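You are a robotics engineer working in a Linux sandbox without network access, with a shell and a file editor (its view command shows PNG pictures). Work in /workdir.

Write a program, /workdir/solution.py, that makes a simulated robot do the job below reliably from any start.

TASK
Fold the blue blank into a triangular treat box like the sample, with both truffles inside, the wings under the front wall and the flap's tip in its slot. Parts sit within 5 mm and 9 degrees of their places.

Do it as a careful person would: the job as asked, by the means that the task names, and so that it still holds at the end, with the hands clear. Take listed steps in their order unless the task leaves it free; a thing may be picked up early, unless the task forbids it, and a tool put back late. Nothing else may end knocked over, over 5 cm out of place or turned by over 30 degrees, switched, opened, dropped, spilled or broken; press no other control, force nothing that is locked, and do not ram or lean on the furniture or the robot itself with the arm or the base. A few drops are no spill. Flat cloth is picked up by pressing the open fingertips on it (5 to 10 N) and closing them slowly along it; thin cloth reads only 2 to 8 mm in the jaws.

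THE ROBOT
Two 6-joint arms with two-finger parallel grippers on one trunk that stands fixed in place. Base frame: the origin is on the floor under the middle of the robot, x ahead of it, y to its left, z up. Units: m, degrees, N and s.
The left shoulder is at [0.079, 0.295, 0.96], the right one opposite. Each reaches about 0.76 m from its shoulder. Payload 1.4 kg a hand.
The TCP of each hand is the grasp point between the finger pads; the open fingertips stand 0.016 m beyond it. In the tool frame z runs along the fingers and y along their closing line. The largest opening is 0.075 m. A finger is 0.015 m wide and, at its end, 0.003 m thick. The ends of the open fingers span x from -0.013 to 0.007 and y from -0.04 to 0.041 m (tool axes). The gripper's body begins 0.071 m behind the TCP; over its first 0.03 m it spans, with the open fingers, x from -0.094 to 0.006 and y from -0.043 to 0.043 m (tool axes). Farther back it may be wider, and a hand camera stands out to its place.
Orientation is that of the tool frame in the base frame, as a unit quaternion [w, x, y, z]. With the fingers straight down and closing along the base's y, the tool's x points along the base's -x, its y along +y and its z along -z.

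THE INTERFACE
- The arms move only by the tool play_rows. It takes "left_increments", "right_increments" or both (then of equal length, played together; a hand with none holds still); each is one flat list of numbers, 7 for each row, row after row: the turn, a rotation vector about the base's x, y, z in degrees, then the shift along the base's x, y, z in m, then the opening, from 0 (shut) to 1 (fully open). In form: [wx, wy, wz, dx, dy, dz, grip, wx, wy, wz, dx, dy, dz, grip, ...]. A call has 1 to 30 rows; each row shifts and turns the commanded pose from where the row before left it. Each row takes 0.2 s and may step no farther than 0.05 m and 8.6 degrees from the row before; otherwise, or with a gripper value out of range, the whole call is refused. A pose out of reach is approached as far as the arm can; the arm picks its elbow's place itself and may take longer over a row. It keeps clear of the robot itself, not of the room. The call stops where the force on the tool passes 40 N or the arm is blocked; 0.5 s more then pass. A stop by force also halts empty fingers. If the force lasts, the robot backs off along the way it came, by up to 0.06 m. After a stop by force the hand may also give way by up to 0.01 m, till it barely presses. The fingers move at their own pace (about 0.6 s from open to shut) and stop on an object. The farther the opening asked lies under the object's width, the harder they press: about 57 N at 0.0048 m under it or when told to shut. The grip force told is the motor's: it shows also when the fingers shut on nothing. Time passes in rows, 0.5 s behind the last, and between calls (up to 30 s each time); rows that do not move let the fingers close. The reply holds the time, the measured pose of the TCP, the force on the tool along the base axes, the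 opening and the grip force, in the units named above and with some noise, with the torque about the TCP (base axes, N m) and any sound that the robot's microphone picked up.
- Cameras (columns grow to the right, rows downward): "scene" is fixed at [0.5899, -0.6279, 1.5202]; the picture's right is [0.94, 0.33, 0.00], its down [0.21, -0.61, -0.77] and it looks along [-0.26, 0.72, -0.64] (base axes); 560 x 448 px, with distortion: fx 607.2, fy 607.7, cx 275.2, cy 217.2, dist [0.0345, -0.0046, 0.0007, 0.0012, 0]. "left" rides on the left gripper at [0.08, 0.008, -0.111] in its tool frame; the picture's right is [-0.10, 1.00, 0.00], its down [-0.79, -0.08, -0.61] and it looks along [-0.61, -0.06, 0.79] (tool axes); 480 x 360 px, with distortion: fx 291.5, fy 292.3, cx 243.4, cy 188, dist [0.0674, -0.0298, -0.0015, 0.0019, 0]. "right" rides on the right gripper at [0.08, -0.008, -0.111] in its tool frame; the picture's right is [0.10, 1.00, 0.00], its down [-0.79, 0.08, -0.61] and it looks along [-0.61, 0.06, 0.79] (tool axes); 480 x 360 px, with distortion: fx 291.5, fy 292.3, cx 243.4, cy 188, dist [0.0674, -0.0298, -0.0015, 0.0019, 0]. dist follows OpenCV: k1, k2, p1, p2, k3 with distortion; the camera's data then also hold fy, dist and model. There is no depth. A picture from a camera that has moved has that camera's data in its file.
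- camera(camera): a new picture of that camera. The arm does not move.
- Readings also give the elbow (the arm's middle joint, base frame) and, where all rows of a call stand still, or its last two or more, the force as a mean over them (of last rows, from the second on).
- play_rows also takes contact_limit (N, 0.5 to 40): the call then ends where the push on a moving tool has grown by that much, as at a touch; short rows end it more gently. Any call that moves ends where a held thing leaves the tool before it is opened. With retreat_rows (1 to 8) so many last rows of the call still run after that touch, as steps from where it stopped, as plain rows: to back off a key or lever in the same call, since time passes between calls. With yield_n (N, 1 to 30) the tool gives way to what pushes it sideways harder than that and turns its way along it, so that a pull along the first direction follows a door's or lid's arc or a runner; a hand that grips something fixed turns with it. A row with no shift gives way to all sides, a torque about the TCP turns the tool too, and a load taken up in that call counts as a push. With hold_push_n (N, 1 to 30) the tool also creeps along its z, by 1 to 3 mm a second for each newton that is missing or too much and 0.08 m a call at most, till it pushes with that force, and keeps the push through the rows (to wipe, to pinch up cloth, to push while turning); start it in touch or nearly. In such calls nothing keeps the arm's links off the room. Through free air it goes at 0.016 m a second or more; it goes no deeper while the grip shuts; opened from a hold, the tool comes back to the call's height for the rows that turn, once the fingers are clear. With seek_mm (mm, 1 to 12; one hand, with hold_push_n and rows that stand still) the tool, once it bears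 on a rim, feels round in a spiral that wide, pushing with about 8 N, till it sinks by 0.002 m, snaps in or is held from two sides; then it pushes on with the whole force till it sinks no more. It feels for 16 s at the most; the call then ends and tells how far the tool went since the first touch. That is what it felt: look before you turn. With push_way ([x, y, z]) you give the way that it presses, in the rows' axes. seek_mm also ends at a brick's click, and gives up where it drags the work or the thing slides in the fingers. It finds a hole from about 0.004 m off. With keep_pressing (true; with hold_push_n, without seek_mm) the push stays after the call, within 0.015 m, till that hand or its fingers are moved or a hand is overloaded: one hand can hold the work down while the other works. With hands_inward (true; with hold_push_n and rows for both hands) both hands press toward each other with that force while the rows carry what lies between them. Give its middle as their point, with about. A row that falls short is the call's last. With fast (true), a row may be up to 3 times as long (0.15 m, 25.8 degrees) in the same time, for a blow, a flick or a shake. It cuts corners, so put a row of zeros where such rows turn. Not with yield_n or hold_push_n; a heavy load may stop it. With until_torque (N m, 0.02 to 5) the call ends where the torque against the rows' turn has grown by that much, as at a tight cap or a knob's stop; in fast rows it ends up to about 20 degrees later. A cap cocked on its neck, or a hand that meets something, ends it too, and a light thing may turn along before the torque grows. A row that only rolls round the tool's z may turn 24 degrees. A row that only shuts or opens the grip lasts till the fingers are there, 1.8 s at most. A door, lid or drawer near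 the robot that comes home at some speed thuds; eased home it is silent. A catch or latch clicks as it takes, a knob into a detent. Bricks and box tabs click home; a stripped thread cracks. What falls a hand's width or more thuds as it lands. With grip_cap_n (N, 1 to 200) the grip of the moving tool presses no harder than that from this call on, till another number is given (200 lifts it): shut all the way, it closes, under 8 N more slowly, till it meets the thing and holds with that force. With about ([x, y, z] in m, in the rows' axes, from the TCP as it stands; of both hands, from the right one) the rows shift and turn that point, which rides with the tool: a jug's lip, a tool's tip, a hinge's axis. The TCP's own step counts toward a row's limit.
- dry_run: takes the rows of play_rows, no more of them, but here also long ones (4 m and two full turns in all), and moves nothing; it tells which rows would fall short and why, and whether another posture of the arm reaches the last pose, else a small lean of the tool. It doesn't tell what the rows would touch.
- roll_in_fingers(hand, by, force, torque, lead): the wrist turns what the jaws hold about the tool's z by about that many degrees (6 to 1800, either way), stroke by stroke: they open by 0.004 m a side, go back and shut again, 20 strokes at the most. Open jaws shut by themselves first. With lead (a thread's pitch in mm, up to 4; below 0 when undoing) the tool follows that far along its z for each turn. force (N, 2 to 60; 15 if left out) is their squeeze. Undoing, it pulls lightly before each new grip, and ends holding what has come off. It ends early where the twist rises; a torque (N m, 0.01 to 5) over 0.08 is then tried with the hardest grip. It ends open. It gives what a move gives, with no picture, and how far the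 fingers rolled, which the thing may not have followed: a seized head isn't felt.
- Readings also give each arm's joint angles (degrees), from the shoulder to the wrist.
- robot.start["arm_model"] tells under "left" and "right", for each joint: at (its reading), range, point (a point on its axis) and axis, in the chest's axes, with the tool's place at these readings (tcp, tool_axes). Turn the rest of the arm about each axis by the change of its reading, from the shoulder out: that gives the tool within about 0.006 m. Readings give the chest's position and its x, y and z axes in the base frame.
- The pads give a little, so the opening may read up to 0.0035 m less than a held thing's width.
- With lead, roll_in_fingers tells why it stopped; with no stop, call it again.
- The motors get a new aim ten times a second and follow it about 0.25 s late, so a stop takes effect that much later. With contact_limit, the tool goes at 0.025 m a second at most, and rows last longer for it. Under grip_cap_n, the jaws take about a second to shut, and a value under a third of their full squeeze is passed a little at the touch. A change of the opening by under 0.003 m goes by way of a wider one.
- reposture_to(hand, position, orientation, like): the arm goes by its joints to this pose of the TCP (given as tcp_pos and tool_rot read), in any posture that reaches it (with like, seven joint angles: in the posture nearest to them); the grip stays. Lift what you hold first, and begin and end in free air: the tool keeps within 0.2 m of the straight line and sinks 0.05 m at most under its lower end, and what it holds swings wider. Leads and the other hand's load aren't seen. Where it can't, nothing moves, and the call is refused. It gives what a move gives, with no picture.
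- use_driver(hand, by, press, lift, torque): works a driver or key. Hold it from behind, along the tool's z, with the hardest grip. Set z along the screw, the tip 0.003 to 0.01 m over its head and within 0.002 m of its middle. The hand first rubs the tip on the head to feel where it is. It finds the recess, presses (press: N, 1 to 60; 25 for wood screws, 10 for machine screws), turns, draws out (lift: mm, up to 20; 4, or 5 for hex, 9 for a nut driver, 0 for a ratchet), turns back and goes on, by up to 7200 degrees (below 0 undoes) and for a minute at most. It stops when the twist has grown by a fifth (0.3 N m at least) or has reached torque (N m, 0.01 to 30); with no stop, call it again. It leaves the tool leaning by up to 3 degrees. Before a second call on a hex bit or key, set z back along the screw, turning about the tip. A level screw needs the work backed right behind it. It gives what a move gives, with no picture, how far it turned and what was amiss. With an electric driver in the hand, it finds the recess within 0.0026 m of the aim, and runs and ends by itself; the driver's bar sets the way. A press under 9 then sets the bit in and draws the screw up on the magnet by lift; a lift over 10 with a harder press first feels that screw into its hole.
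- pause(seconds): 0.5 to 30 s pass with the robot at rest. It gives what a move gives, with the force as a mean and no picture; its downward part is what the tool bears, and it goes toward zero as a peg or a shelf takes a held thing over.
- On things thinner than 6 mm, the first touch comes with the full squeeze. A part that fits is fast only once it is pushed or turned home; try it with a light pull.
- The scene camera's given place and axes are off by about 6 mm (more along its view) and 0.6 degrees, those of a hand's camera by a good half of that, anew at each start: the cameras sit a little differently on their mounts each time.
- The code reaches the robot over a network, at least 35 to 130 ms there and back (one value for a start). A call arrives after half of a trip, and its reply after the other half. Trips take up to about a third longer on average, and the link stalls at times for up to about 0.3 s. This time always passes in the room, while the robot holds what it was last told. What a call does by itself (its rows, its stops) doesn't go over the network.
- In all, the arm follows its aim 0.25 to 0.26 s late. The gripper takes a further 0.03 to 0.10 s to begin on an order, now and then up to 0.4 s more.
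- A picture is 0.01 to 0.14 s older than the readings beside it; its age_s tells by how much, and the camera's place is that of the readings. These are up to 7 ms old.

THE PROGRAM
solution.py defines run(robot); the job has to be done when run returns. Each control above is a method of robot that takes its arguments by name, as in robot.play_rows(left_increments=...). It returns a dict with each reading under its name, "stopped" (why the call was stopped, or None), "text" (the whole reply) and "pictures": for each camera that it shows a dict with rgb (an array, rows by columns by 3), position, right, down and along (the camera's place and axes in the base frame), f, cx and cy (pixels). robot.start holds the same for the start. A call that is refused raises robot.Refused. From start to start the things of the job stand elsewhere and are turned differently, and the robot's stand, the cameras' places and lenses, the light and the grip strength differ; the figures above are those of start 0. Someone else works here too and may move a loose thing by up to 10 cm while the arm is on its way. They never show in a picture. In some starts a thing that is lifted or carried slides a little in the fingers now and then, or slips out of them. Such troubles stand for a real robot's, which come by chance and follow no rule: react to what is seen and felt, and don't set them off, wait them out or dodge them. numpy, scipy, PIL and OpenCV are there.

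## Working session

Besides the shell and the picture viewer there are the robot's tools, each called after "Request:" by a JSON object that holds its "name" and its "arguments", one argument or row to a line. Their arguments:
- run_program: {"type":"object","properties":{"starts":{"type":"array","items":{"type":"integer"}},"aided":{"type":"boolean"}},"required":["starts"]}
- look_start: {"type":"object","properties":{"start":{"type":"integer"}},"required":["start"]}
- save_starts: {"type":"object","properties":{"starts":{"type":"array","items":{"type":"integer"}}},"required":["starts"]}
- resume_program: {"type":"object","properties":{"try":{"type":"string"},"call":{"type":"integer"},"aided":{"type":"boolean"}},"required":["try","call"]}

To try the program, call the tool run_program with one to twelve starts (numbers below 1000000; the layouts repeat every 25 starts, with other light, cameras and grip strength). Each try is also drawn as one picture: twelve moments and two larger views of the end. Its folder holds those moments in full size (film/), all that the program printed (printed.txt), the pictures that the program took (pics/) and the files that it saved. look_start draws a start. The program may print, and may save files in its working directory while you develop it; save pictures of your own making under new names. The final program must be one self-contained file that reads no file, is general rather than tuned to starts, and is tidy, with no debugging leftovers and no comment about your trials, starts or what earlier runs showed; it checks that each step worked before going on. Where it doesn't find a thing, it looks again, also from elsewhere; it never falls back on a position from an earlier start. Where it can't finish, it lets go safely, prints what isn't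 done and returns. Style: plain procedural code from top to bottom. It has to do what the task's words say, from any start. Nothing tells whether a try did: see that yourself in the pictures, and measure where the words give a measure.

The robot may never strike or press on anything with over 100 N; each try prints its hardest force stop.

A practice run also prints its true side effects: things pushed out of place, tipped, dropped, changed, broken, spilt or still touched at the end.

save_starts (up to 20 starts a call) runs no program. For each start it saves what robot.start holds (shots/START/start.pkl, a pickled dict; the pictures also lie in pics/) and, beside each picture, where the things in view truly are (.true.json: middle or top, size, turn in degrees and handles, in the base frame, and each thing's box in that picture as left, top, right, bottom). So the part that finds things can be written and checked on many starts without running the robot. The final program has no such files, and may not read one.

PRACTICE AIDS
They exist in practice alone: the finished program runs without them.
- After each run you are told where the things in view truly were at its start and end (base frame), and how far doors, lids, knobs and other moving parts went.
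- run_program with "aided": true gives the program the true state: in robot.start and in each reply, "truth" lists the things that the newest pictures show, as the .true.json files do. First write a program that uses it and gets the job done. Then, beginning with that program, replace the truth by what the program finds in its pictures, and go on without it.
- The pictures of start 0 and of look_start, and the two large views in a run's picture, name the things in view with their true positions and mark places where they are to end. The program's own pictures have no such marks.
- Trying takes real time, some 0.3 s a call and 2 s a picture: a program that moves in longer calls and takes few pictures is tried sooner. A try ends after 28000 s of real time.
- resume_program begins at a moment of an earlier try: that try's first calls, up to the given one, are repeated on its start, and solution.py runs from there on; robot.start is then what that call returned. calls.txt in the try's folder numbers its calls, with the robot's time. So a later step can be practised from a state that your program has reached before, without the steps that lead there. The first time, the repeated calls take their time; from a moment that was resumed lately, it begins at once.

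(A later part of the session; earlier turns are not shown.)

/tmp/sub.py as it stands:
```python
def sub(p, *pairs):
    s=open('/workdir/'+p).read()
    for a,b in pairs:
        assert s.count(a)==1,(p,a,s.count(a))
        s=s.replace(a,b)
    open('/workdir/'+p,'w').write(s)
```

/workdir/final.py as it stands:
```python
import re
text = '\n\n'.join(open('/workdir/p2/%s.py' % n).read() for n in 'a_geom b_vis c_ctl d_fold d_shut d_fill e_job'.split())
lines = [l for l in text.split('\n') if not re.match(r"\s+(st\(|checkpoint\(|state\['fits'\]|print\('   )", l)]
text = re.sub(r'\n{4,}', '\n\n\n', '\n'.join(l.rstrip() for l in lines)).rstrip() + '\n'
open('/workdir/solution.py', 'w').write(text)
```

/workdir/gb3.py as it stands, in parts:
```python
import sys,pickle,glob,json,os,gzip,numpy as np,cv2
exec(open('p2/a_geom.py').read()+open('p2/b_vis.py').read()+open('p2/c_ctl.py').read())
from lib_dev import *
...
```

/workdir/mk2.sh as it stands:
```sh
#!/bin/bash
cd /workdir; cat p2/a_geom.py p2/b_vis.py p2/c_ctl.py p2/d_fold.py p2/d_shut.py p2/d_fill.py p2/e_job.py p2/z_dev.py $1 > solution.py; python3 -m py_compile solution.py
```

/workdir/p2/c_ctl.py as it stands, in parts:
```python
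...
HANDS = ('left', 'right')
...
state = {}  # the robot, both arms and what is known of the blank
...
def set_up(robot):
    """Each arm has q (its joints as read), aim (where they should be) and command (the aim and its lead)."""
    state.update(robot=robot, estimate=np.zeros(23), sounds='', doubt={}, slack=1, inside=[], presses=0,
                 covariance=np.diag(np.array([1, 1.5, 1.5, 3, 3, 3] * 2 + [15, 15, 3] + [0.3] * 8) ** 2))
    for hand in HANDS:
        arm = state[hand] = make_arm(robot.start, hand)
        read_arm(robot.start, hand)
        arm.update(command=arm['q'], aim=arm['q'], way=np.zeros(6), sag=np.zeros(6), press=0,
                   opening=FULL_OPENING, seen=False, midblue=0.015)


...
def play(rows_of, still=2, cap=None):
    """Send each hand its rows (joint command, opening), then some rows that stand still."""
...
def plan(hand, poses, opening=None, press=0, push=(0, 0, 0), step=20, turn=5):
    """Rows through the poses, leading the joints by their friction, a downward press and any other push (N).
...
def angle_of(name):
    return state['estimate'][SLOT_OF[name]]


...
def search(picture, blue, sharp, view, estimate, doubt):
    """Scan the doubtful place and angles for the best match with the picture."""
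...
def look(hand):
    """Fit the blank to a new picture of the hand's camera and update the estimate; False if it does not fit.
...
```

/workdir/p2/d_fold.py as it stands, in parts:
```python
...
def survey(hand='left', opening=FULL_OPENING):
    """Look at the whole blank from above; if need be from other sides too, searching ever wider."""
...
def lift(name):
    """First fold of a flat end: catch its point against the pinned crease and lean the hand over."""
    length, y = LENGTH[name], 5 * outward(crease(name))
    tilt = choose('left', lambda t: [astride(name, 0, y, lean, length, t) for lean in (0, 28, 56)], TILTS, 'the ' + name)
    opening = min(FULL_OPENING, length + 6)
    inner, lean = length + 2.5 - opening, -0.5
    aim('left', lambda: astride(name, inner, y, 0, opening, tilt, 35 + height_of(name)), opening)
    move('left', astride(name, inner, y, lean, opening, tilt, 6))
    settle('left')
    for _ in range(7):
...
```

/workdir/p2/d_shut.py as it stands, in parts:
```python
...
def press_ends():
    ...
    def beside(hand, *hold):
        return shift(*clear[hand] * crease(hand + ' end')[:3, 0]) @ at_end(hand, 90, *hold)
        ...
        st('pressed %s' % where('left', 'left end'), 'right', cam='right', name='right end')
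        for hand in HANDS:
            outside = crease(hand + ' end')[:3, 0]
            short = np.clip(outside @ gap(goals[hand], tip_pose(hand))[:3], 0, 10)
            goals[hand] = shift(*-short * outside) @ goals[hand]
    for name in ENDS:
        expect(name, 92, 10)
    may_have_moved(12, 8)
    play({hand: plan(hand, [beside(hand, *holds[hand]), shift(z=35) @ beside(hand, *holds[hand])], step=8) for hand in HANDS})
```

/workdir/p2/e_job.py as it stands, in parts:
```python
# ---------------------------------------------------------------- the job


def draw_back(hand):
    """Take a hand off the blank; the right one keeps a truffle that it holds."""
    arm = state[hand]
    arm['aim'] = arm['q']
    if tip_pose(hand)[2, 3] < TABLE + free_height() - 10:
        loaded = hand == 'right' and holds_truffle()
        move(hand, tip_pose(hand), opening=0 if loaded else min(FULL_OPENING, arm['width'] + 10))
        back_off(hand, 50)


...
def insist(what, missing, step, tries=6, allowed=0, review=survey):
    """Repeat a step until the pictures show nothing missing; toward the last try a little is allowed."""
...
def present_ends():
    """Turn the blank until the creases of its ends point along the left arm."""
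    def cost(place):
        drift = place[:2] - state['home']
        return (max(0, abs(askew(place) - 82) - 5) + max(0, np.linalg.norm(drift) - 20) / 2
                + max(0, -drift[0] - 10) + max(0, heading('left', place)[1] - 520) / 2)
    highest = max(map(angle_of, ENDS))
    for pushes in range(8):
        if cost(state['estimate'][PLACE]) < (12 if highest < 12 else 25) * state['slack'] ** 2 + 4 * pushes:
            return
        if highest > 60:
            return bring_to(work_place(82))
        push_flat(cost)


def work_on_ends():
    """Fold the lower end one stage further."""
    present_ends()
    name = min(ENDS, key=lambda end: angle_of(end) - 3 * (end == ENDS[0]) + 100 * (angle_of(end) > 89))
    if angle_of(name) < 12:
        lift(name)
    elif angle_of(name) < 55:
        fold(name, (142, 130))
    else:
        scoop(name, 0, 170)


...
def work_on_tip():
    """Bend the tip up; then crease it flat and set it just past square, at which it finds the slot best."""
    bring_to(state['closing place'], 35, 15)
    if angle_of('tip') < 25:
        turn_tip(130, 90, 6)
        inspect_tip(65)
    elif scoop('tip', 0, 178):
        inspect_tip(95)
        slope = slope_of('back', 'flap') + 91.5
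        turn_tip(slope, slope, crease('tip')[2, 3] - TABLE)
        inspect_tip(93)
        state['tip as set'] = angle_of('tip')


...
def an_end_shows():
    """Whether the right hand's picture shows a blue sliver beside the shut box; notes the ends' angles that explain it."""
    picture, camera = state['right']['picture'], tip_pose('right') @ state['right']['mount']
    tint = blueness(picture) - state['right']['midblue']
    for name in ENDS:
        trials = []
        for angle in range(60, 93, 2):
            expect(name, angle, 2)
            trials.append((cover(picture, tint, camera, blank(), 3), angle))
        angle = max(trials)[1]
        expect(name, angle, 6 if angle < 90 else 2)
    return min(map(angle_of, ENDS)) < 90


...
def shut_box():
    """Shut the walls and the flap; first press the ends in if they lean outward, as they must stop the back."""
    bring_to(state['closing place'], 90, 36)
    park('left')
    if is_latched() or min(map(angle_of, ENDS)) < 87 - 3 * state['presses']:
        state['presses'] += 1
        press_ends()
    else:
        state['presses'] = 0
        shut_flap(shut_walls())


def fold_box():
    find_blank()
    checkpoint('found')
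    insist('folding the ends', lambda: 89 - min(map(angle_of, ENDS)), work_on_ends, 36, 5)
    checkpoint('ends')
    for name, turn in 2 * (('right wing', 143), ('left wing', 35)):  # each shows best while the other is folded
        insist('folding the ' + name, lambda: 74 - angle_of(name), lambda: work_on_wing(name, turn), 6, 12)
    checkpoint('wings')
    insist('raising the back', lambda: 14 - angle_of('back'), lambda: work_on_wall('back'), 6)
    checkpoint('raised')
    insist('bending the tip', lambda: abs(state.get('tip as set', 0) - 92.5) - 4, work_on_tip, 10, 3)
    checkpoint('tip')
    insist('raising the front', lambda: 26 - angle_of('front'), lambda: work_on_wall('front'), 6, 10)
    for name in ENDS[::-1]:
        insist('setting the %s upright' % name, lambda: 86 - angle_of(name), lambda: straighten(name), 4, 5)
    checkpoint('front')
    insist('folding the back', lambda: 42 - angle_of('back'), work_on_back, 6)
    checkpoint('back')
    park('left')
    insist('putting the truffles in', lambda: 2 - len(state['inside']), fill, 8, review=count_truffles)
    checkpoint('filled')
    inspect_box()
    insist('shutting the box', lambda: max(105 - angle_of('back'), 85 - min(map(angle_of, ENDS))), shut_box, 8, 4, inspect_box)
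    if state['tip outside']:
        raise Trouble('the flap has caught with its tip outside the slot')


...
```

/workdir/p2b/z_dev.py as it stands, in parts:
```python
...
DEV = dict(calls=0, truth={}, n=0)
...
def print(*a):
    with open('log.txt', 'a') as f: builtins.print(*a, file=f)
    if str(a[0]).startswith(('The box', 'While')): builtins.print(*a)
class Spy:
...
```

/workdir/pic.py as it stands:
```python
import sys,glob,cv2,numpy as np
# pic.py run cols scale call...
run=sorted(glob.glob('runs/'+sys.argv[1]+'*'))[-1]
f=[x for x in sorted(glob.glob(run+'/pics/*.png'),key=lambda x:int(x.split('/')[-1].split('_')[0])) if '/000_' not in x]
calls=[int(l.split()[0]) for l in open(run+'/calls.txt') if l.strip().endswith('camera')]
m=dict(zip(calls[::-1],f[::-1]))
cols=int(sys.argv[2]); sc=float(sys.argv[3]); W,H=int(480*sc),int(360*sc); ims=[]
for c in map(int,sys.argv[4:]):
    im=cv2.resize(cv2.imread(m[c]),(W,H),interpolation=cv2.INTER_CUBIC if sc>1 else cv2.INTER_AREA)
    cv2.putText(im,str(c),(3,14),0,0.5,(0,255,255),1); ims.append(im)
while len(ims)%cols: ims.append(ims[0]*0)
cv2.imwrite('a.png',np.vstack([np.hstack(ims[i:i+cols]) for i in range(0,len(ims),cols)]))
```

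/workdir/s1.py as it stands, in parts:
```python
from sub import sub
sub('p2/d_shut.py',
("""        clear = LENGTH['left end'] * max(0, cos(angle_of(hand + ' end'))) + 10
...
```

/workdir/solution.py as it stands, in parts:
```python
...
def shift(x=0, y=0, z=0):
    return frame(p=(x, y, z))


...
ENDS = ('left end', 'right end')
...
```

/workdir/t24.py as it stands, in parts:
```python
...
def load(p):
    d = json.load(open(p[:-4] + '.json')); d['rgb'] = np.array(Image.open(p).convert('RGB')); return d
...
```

```bash
cd /workdir && sed -n 76,100p runs/103_start156/log.txt | cut -c1-150; python3 pic.py 103_start156 3 1.1 138 144 146 193 199 201
```

```text
Ll 211 True 130/131 b2.1  j [-19.6  -4.9  -0.6] [463 100  71] T 477 91 71 t2  
Ll 213 True 53/55 b2.5  j [ 2.8 -0.1  1.1] [463  97  70] T 477 91 71 t2  
Ll 216 True 150/151 b2.2  j [38.6 -2.7  0.6] [443  57  72] T 460 48 73 t2  
Ll 218 True 47/47 b1.9  j [-3.2  0.7  0.2] [443  57  73] T 460 48 73 t2  
Ll 221 True 152/154 b2.2  j [41.9 -6.5  0.1] [420  13  72] T 438 2 72 t2  
Ll 223 True 61/64 b2.4  j [-0.9  1.2  1.3] [422  12  72] T 438 2 72 t2  
Ll 226 True 130/132 b2.1  j [-13.5  -4.    1.8] [426  35  84] T 437 28 83  
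Ll 228 True 56/57 b2.3  j [ 0.3 -1.7  1.2] [426  35  83] T 437 28 83  
Ll 231 True 138/139 b2.2  j [-0.9 -0.9 -0.8] [424  25  78] T 433 21 78 front=-0 
Ll 233 True 64/66 b2.2  j [-3.  -0.6  0.6] [423  27  79] T 433 21 78  
Ll 236 True 142/144 b2.1  j [ 2.1 -3.8 -0.7] [415  17  70] T 426 12 70  
Ll 238 True 77/77 b2.1  j [0.1 1.  1.1] [416  18  70] T 426 12 70  
Ll 241 True 134/134 b1.9  j [-11.8   1.6  -0.4] [422  42  85] T 433 33 85  
Ll 243 True 64/64 b2.3  j [ 1.  -1.   0.9] [421  40  85] T 433 33 85  
Ll 246 True 139/139 b2.2  j [ 0.5 -3.6 -1.1] [416  30  79] T 427 24 78  
Ll 248 True 113/115 b3.3  j [-0.  -2.7  1.2] [416  30  79] T 427 24 78  
  around 254 w 20.9 f 0.1 F [ 1.9 -1.  -0.4] tip [48.8 -1.9  9.1] T 427 24 78 
  pinched 256 w 0.4 f 52.0 F [ 3.3 -1.  -0.9] tip [26.4 -0.5 40.7] T 421 20 76 t1 front=1 Rend=50 Rwing=-4
  folded 258 w 0.4 f 52.4 F [-4.2  8.4  4.1] tip [-40.5   1.8  30. ] T 424 26 80 Rend=143
Ll 262 True 96/99 b1.7  j [-2.3  1.5 -0.6] [417  33  79] T 428 25 79 Rend=76 Rwing=-1 
Ll 264 True 123/130 b2.1 x2 j [ 1.  -0.2  1.1] [416  33  79] T 428 25 79  
Ll 266 True 100/102 b1.5  j [-0.3  0.4  0.3] [416  33  79] T 428 25 79  
  around 272 w 23.8 f 0.0 F [ 4.9 -2.3 -2.9] tip [ 6.4 10.  33. ] T 428 25 79 
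  pinched 274 w 0.4 f 51.8 F [ 0.8 -0.2  2.3] tip [ 6.9 10.7 31.6] T 428 25 79 
Ll 278 True 119/121 b2.8  j [14.2 -5.   0.2] [484  93  58] T 496 85 57  
```

View /workdir/a.png

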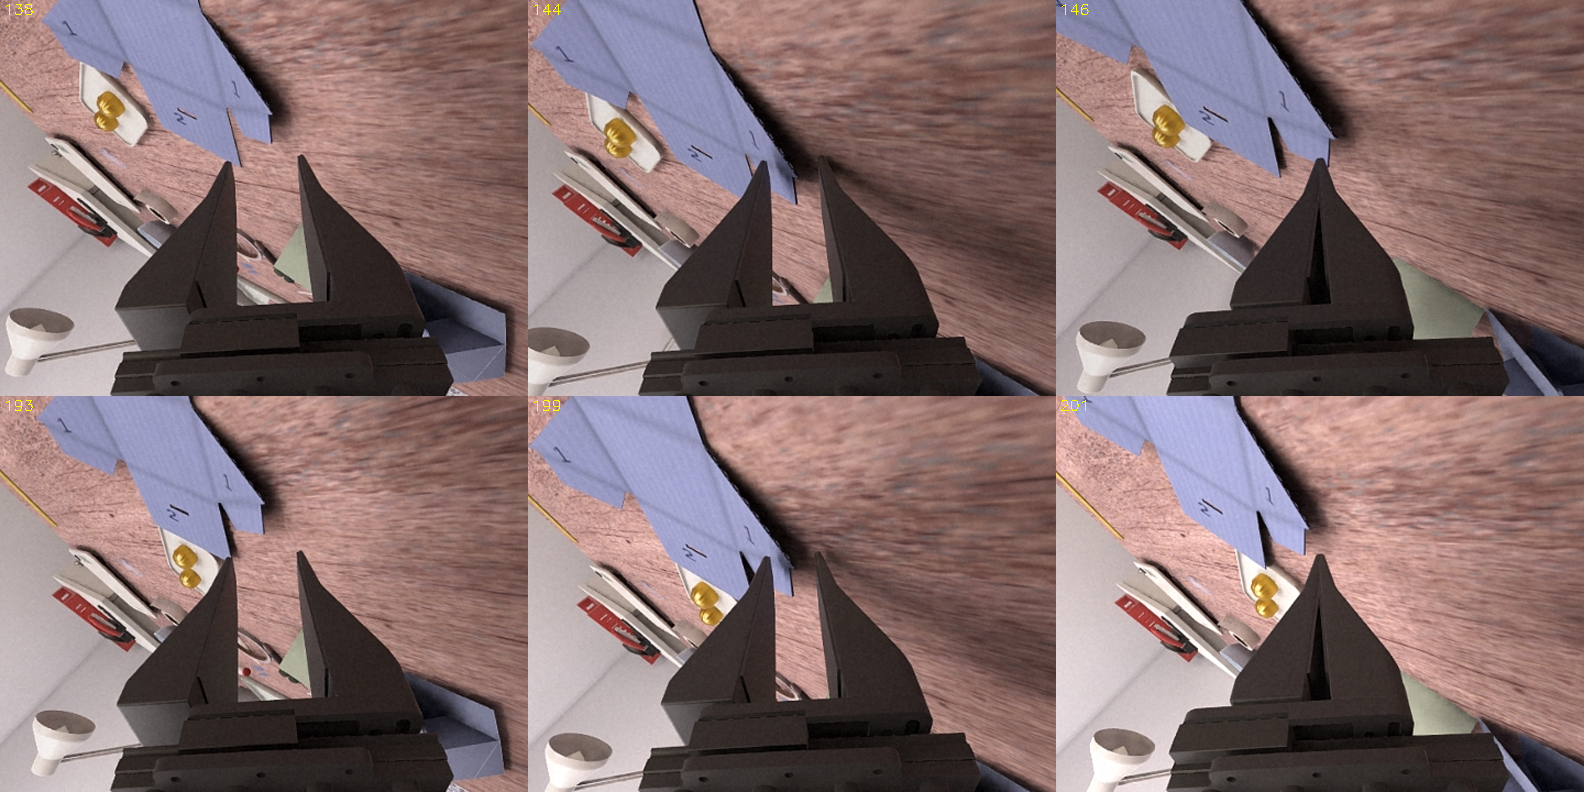

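```bash
cd /workdir && cat > t36.py <<'EOF'
import glob,re,collections
res=[]
for run in sorted(glob.glob('runs/08[7-9]_*')+glob.glob('runs/09[0-8]_*')+glob.glob('runs/103_*')):
    try: log=open(run+'/log.txt').read()
    except: continue
    if 'CHECKPOINT found' not in log: continue
    L=log.split('CHECKPOINT ends')[0].split('\n'); ang={'Lend':0,'Rend':0}; lifted=None
    for i,l in enumerate(L):
        if l.startswith('  around') and min(ang.values())<55:
            low=[a for a in ang.values() if 8<a<55]
            nxt=' '.join(L[i+1:i+4])
            if low and ('folded' in nxt or 'missed' in nxt or 'did not get' in nxt): res.append((min(low),'folded' in nxt,run[5:]))
        for k in ang:
            m=re.search(k+r'=(-?\d+)',l)
            if m: ang[k]=int(m.group(1))
c=collections.defaultdict(list)
for a,ok,r in res: c[a].append('+' if ok else '-')
print(' '.join('%d:%s'%(a,''.join(c[a])) for a in sorted(c)))
EOF
python3 t36.py
cat > e45.py <<'EOF'
import gzip
def set_up(robot):
    hand, before, pic, truth = pickle.load(gzip.open('/workdir/runs/103_start156/look_151.pkl'))
    state.update(before); DEV.update(calls=151, truth=truth); state['robot'] = Spy(robot); DEV['last'] = robot.start
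def fold_box():
    look('left')
    present_ends()
    lift('right end'); survey()
    print('The box', DEV['truth']['right end']['now'])
    insist('folding the ends', lambda: 55 - angle_of('right end'), work_on_ends, 4)
    print('The box', DEV['truth']['right end']['now'])
EOF
./mk2.sh e45.py
```

```text
11:- 12:+ 13:+-++ 14:++-+-- 16:++++ 17:++++++- 18:++-+ 19:++++++ 20:++++++++ 21:+ 22:+++++ 23:+++++ 24:+++++++++++++++++++++ 25:++++++++++++ 26:+++++ 27:+ 28:++ 29:+++ 30:++++ 31:+++++ 32:+ 47:+
```

Request:
{"name": "resume_program", "arguments": {
  "try": "103_start156",
  "call": 151,
  "aided": true
}}

```text
start 156: the program ran to its end; ended at 397 s after 69 calls; force stops 0; side effects: none; picture: runs/105_start156/film.png
truly, at the start (base frame, m): blue box blank middle [0.539, 0.097, 0.751], turned -16.0 degrees; gold truffle middle [0.489, -0.094, 0.764], turned -87.0 degrees; gold truffle middle [0.492, -0.152, 0.764], turned -87.0 degrees; ruler middle [0.47, -0.53, 0.751], turned -10.0 degrees; finished sample box middle [0.562, 0.46, 0.782], turned -88.0 degrees; blue box blank tip middle [0.58, 0.247, 0.751], turned to 0.0 degrees (shut 90.0, open 0.0); blue box blank flap middle [0.572, 0.217, 0.751], turned to 0.0 degrees (shut 120.0, open 0.0); blue box blank left end middle [0.472, 0.116, 0.751], turned to 0.0 degrees (shut 90.0, open 0.0); long blue card offcut middle [0.661, 0.421, 0.75], its own corners [[0.635, 0.473, 0.75], [0.66, 0.382, 0.75], [0.686, 0.406, 0.75], [0.686, 0.406, 0.75]], 100% lying open
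truly, at the end (base frame, m): blue box blank middle [0.511, 0.1, 0.754], turned 53.0 degrees; gold truffle middle [0.59, -0.006, 0.764], turned -57.0 degrees; gold truffle middle [0.619, -0.052, 0.764], turned -56.0 degrees; ruler middle [0.47, -0.53, 0.751], turned -10.0 degrees; finished sample box middle [0.562, 0.46, 0.782], turned -88.0 degrees; blue box blank tip middle [0.386, 0.193, 0.751], turned to 0.6 degrees (shut 90.0, open 0.0); blue box blank flap middle [0.411, 0.174, 0.751], turned to 0.6 degrees (shut 120.0, open 0.0); blue box blank back middle [0.453, 0.142, 0.752], turned to 0.8 degrees (shut 120.0, open 0.0); long blue card offcut middle [0.661, 0.421, 0.75], its own corners [[0.635, 0.473, 0.75], [0.66, 0.382, 0.75], [0.686, 0.406, 0.75], [0.686, 0.406, 0.75]], 100% lying open; blue box blank right end middle [0.543, 0.145, 0.772], turned to 73.8 degrees (shut 90.0, open 0.0); blue box blank right wing middle [0.566, 0.133, 0.785], turned to 0.0 degrees (shut 90.0, open 0.0); kitchen scale tare button middle [0.654, -0.565, 0.769], slid to -0.0 (shut 0.0, open 0.002); blue box blank left end middle [0.477, 0.056, 0.774], turned to 74.1 degrees (shut 90.0, open 0.0); blue box blank left wing middle [0.496, 0.038, 0.787], turned to 0.1 degrees (shut 90.0, open 0.0)
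truly, parts that move: blue box blank tip turns from 90 (shut) to 0 (open) degrees: 0 at the start, 0 to 0.6 on the way, 0.6 at the end; blue box blank flap turns from 120 (shut) to 0 (open) degrees: 0 at the start, 0 to 0.6 on the way, 0.6 at the end; blue box blank left end turns from 90 (shut) to 0 (open) degrees: 0 at the start, 0 to 141.2 on the way, 74.1 at the end; strip of glue dots on the roll turns from 45 (shut) to -60 (open) degrees: -0 at the start, -0 to -0 on the way, -0 at the end; kitchen scale tare button slides from 0 (shut) to 2 (open) mm: -0 at the start, -0 to -0 on the way, -0 at the end; blue box blank front turns from 120 (shut) to 0 (open) degrees: 0 at the start, 0 to 10.1 on the way, 1.2 at the end; blue box blank right wing turns from 90 (shut) to 0 (open) degrees: 0 at the start, 0 to 0.7 on the way, 0 at the end; blue box blank back turns from 120 (shut) to 0 (open) degrees: 0 at the start, -0.1 to 0.9 on the way, 0.8 at the end
The box 32.6
The box 73.8
The box is shut with both truffles inside.
```

```bash
cd /workdir && python3 - <<'EOF'
from sub import sub
sub('p2/e_job.py',("(12 if highest < 12 else 25)","(12 if highest < LOW_END else 25)"),("    if angle_of(name) < 12:\n        lift(name)","    if angle_of(name) < LOW_END:\n        lift(name)"),
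("""# ---------------------------------------------------------------- the job

""","""# ---------------------------------------------------------------- the job

LOW_END = 18.5  # no finger gets under an end that has risen less

"""))
sub('p2/d_fold.py',('"""First fold of a flat end:','"""First fold of a low end:'))
EOF
python3 final.py && wc solution.py && awk 'length>120 {print FILENAME": "FNR": "length}' solution.py; python3 -m pyflakes solution.py 2>&1 | head; python3 - <<'EOF'
import ast,re,collections
src=open('/workdir/solution.py').read(); t=ast.parse(src)
names=collections.Counter(re.findall(r'[A-Za-z_]\w*',src))
for n in t.body:
    for name in ([n.name] if isinstance(n,(ast.FunctionDef,ast.ClassDef)) else [x.id for tg in getattr(n,'targets',[]) for x in ast.walk(tg) if isinstance(x,ast.Name)]):
        if names[name]<2: print('unused',name)
for f in ast.walk(t):
    if isinstance(f,ast.FunctionDef):
        loads={x.id for x in ast.walk(f) if isinstance(x,ast.Name) and isinstance(x.ctx,ast.Load)}
        for a in f.args.args:
            if a.arg not in loads: print('unused arg',f.name,a.arg)
        for x in ast.walk(f):
            if isinstance(x,ast.Name) and isinstance(x.ctx,ast.Store) and x.id not in loads and x.id!='_': print('unused local',f.name,x.id)
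print(collections.Counter(re.findall(r"(?:state|arm|\])\['([a-z ]+)'\]",src)))
EOF
grep -n "print(\|DEV\|pickle\|open(" solution.py
```

```text
 1780 10700 82924 solution.py
solution.py: 151: 123
solution.py: 152: 124
solution.py: 255: 122
solution.py: 306: 122
solution.py: 321: 125
solution.py: 343: 124
solution.py: 387: 121
solution.py: 505: 125
solution.py: 674: 121
solution.py: 805: 121
solution.py: 858: 124
solution.py: 923: 121
solution.py: 1059: 123
solution.py: 1075: 124
solution.py: 1094: 124
solution.py: 1096: 123
solution.py: 1209: 121
solution.py: 1295: 122
solution.py: 1306: 121
solution.py: 1361: 126
solution.py: 1375: 123
solution.py: 1386: 124
solution.py: 1410: 121
solution.py: 1419: 125
solution.py: 1435: 122
solution.py: 1594: 123
solution.py: 1705: 123
solution.py: 1752: 127
python3.13: No module named pyflakes
unused run
Counter({'estimate': 17, 'q': 14, 'doubt': 14, 'aim': 11, 'left': 11, 'right': 11, 'robot': 7, 'press': 7, 'way': 7, 'home': 7, 'inside': 7, 'covariance': 6, 'command': 5, 'opening': 5, 'closing place': 5, 'width': 4, 'sounds': 4, 'sag': 4, 'slack': 4, 'force': 3, 'midblue': 3, 'taken from': 3, 'to do': 3, 'presses': 3, 'point': 2, 'squeeze': 2, 'range': 2, 'mount': 2, 'untouched': 2, 'tip outside': 2, 'axis': 1, 'zero': 1, 'tool': 1, 'torque': 1, 'picture': 1, 'empty squeeze': 1, 'scene': 1, 'tip as set': 1})
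1549:            print('%s: %s' % (what, trouble))
1768:            print('putting the truffle back: %s' % trouble)
1775:        print('The box is shut with both truffles inside.')
1777:        print('The box is not shut, and %d of 2 truffles are inside. Stopped while %s: %s.'
```

```bash
cd /workdir && sed -n '1361p;1752p' solution.py && python3 - <<'EOF'
from sub import sub
sub('p2/d_shut.py',("""    play({hand: plan(hand, [beside(hand, *holds[hand]), shift(z=35) @ beside(hand, *holds[hand])], step=8) for hand in HANDS})
""","""    play({hand: plan(hand, [shift(z=z) @ beside(hand, *holds[hand]) for z in (0, 35)], step=8) for hand in HANDS})
"""))
sub('p2/e_job.py',("""    insist('shutting the box', lambda: max(105 - angle_of('back'), 85 - min(map(angle_of, ENDS))), shut_box, 8, 4, inspect_box)
""","""    insist('shutting the box', lambda: max(105 - angle_of('back'), 85 - lowest_end()), shut_box, 8, 4, inspect_box)
"""),
("lambda: 89 - min(map(angle_of, ENDS))","lambda: 89 - lowest_end()"),
("or min(map(angle_of, ENDS)) < 87","or lowest_end() < 87"),
("return min(map(angle_of, ENDS)) < 90","return lowest_end() < 90"),
("state.get('tip as set', 0)","state['tip as set']"),
("""def draw_back(hand):""","""def lowest_end():
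    return min(map(angle_of, ENDS))


def draw_back(hand):"""))
sub('p2/c_ctl.py',("""    for hand in HANDS:
        arm = state[hand] = make_arm""","""    state['tip as set'] = 0
    for hand in HANDS:
        arm = state[hand] = make_arm"""))
EOF
python3 final.py && python3 -m py_compile solution.py && awk 'length>125 {print FILENAME": "FNR": "length}' solution.py; grep -n "#" solution.py | cut -c1-140; cp -r p2 p2_bak20; cp solution.py final_v2.py
```

```text
    play({hand: plan(hand, [beside(hand, *holds[hand]), shift(z=35) @ beside(hand, *holds[hand])], step=8) for hand in HANDS})
    insist('shutting the box', lambda: max(105 - angle_of('back'), 85 - min(map(angle_of, ENDS))), shut_box, 8, 4, inspect_box)
13:# ---------------------------------------------------------------- geometry
14:# Lengths are in mm and angles in degrees, except joint angles (radians).
84:# ---------------------------------------------------------------- the blank
85:# Its frame: origin in the middle of the base, x along the ridge, y toward the back wall.
89:# name: parent, a point on the crease, the way the flat panel points from it, flat outline
138:# ---------------------------------------------------------------- arm model
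182:# ---------------------------------------------------------------- pictures
378:# ---------------------------------------------------------------- moving the arms
382:SQUEEZE = {'left': 200, 'right': 1.5}  # N; the right hand handles the soft truffles
383:FRICTION = np.radians([0.38, 1.3, 0.68, 0.95, 0.8, 0.72])  # how far a moving joint trails its command
384:FREE_AIR = 20  # N; the joints' friction alone reads less
385:STIFFNESS = np.array([80, 80, 80, 10, 10, 10]) * 1000.0  # N mm per radian
386:# corners of the gripper's body and camera, from the fingertips
389:# The estimate: both arms' joint errors, the blank's place and its crease angles.
395:state = {}  # the robot, both arms and what is known of the blank
620:# ---------------------------------------------------------------- keeping track of the blank
822:# ---------------------------------------------------------------- creasing, with the left hand
823:# The fingers close across the crease: the inner one is on the parent's side, the outer one
824:# beyond the panel. Lean is their turn about the crease, tilt their slant along it.
827:JAW_STEP = 3.5  # smaller changes of the opening go by way of a wider one
1191:# ---------------------------------------------------------------- closing the box, with both hands
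1192:# The right hand's two fingertips push the front, the left hand pushes the back against them.
1194:RIDGE = 72.2  # from the back's crease
1195:PROP = 36  # where the left hand's lower finger bears on the back
1196:BRACE = 2.5  # N with which the hands hold the walls shut
1365:# ---------------------------------------------------------------- the truffles, with the right hand
1368:MIDDLE = 10  # of a truffle, over what it lies on
1513:# ---------------------------------------------------------------- the job
1515:LOW_END = 18.5  # no finger gets under an end that has risen less
1746:    for name, turn in 2 * (('right wing', 143), ('left wing', 35)):  # each shows best while the other is folded
```

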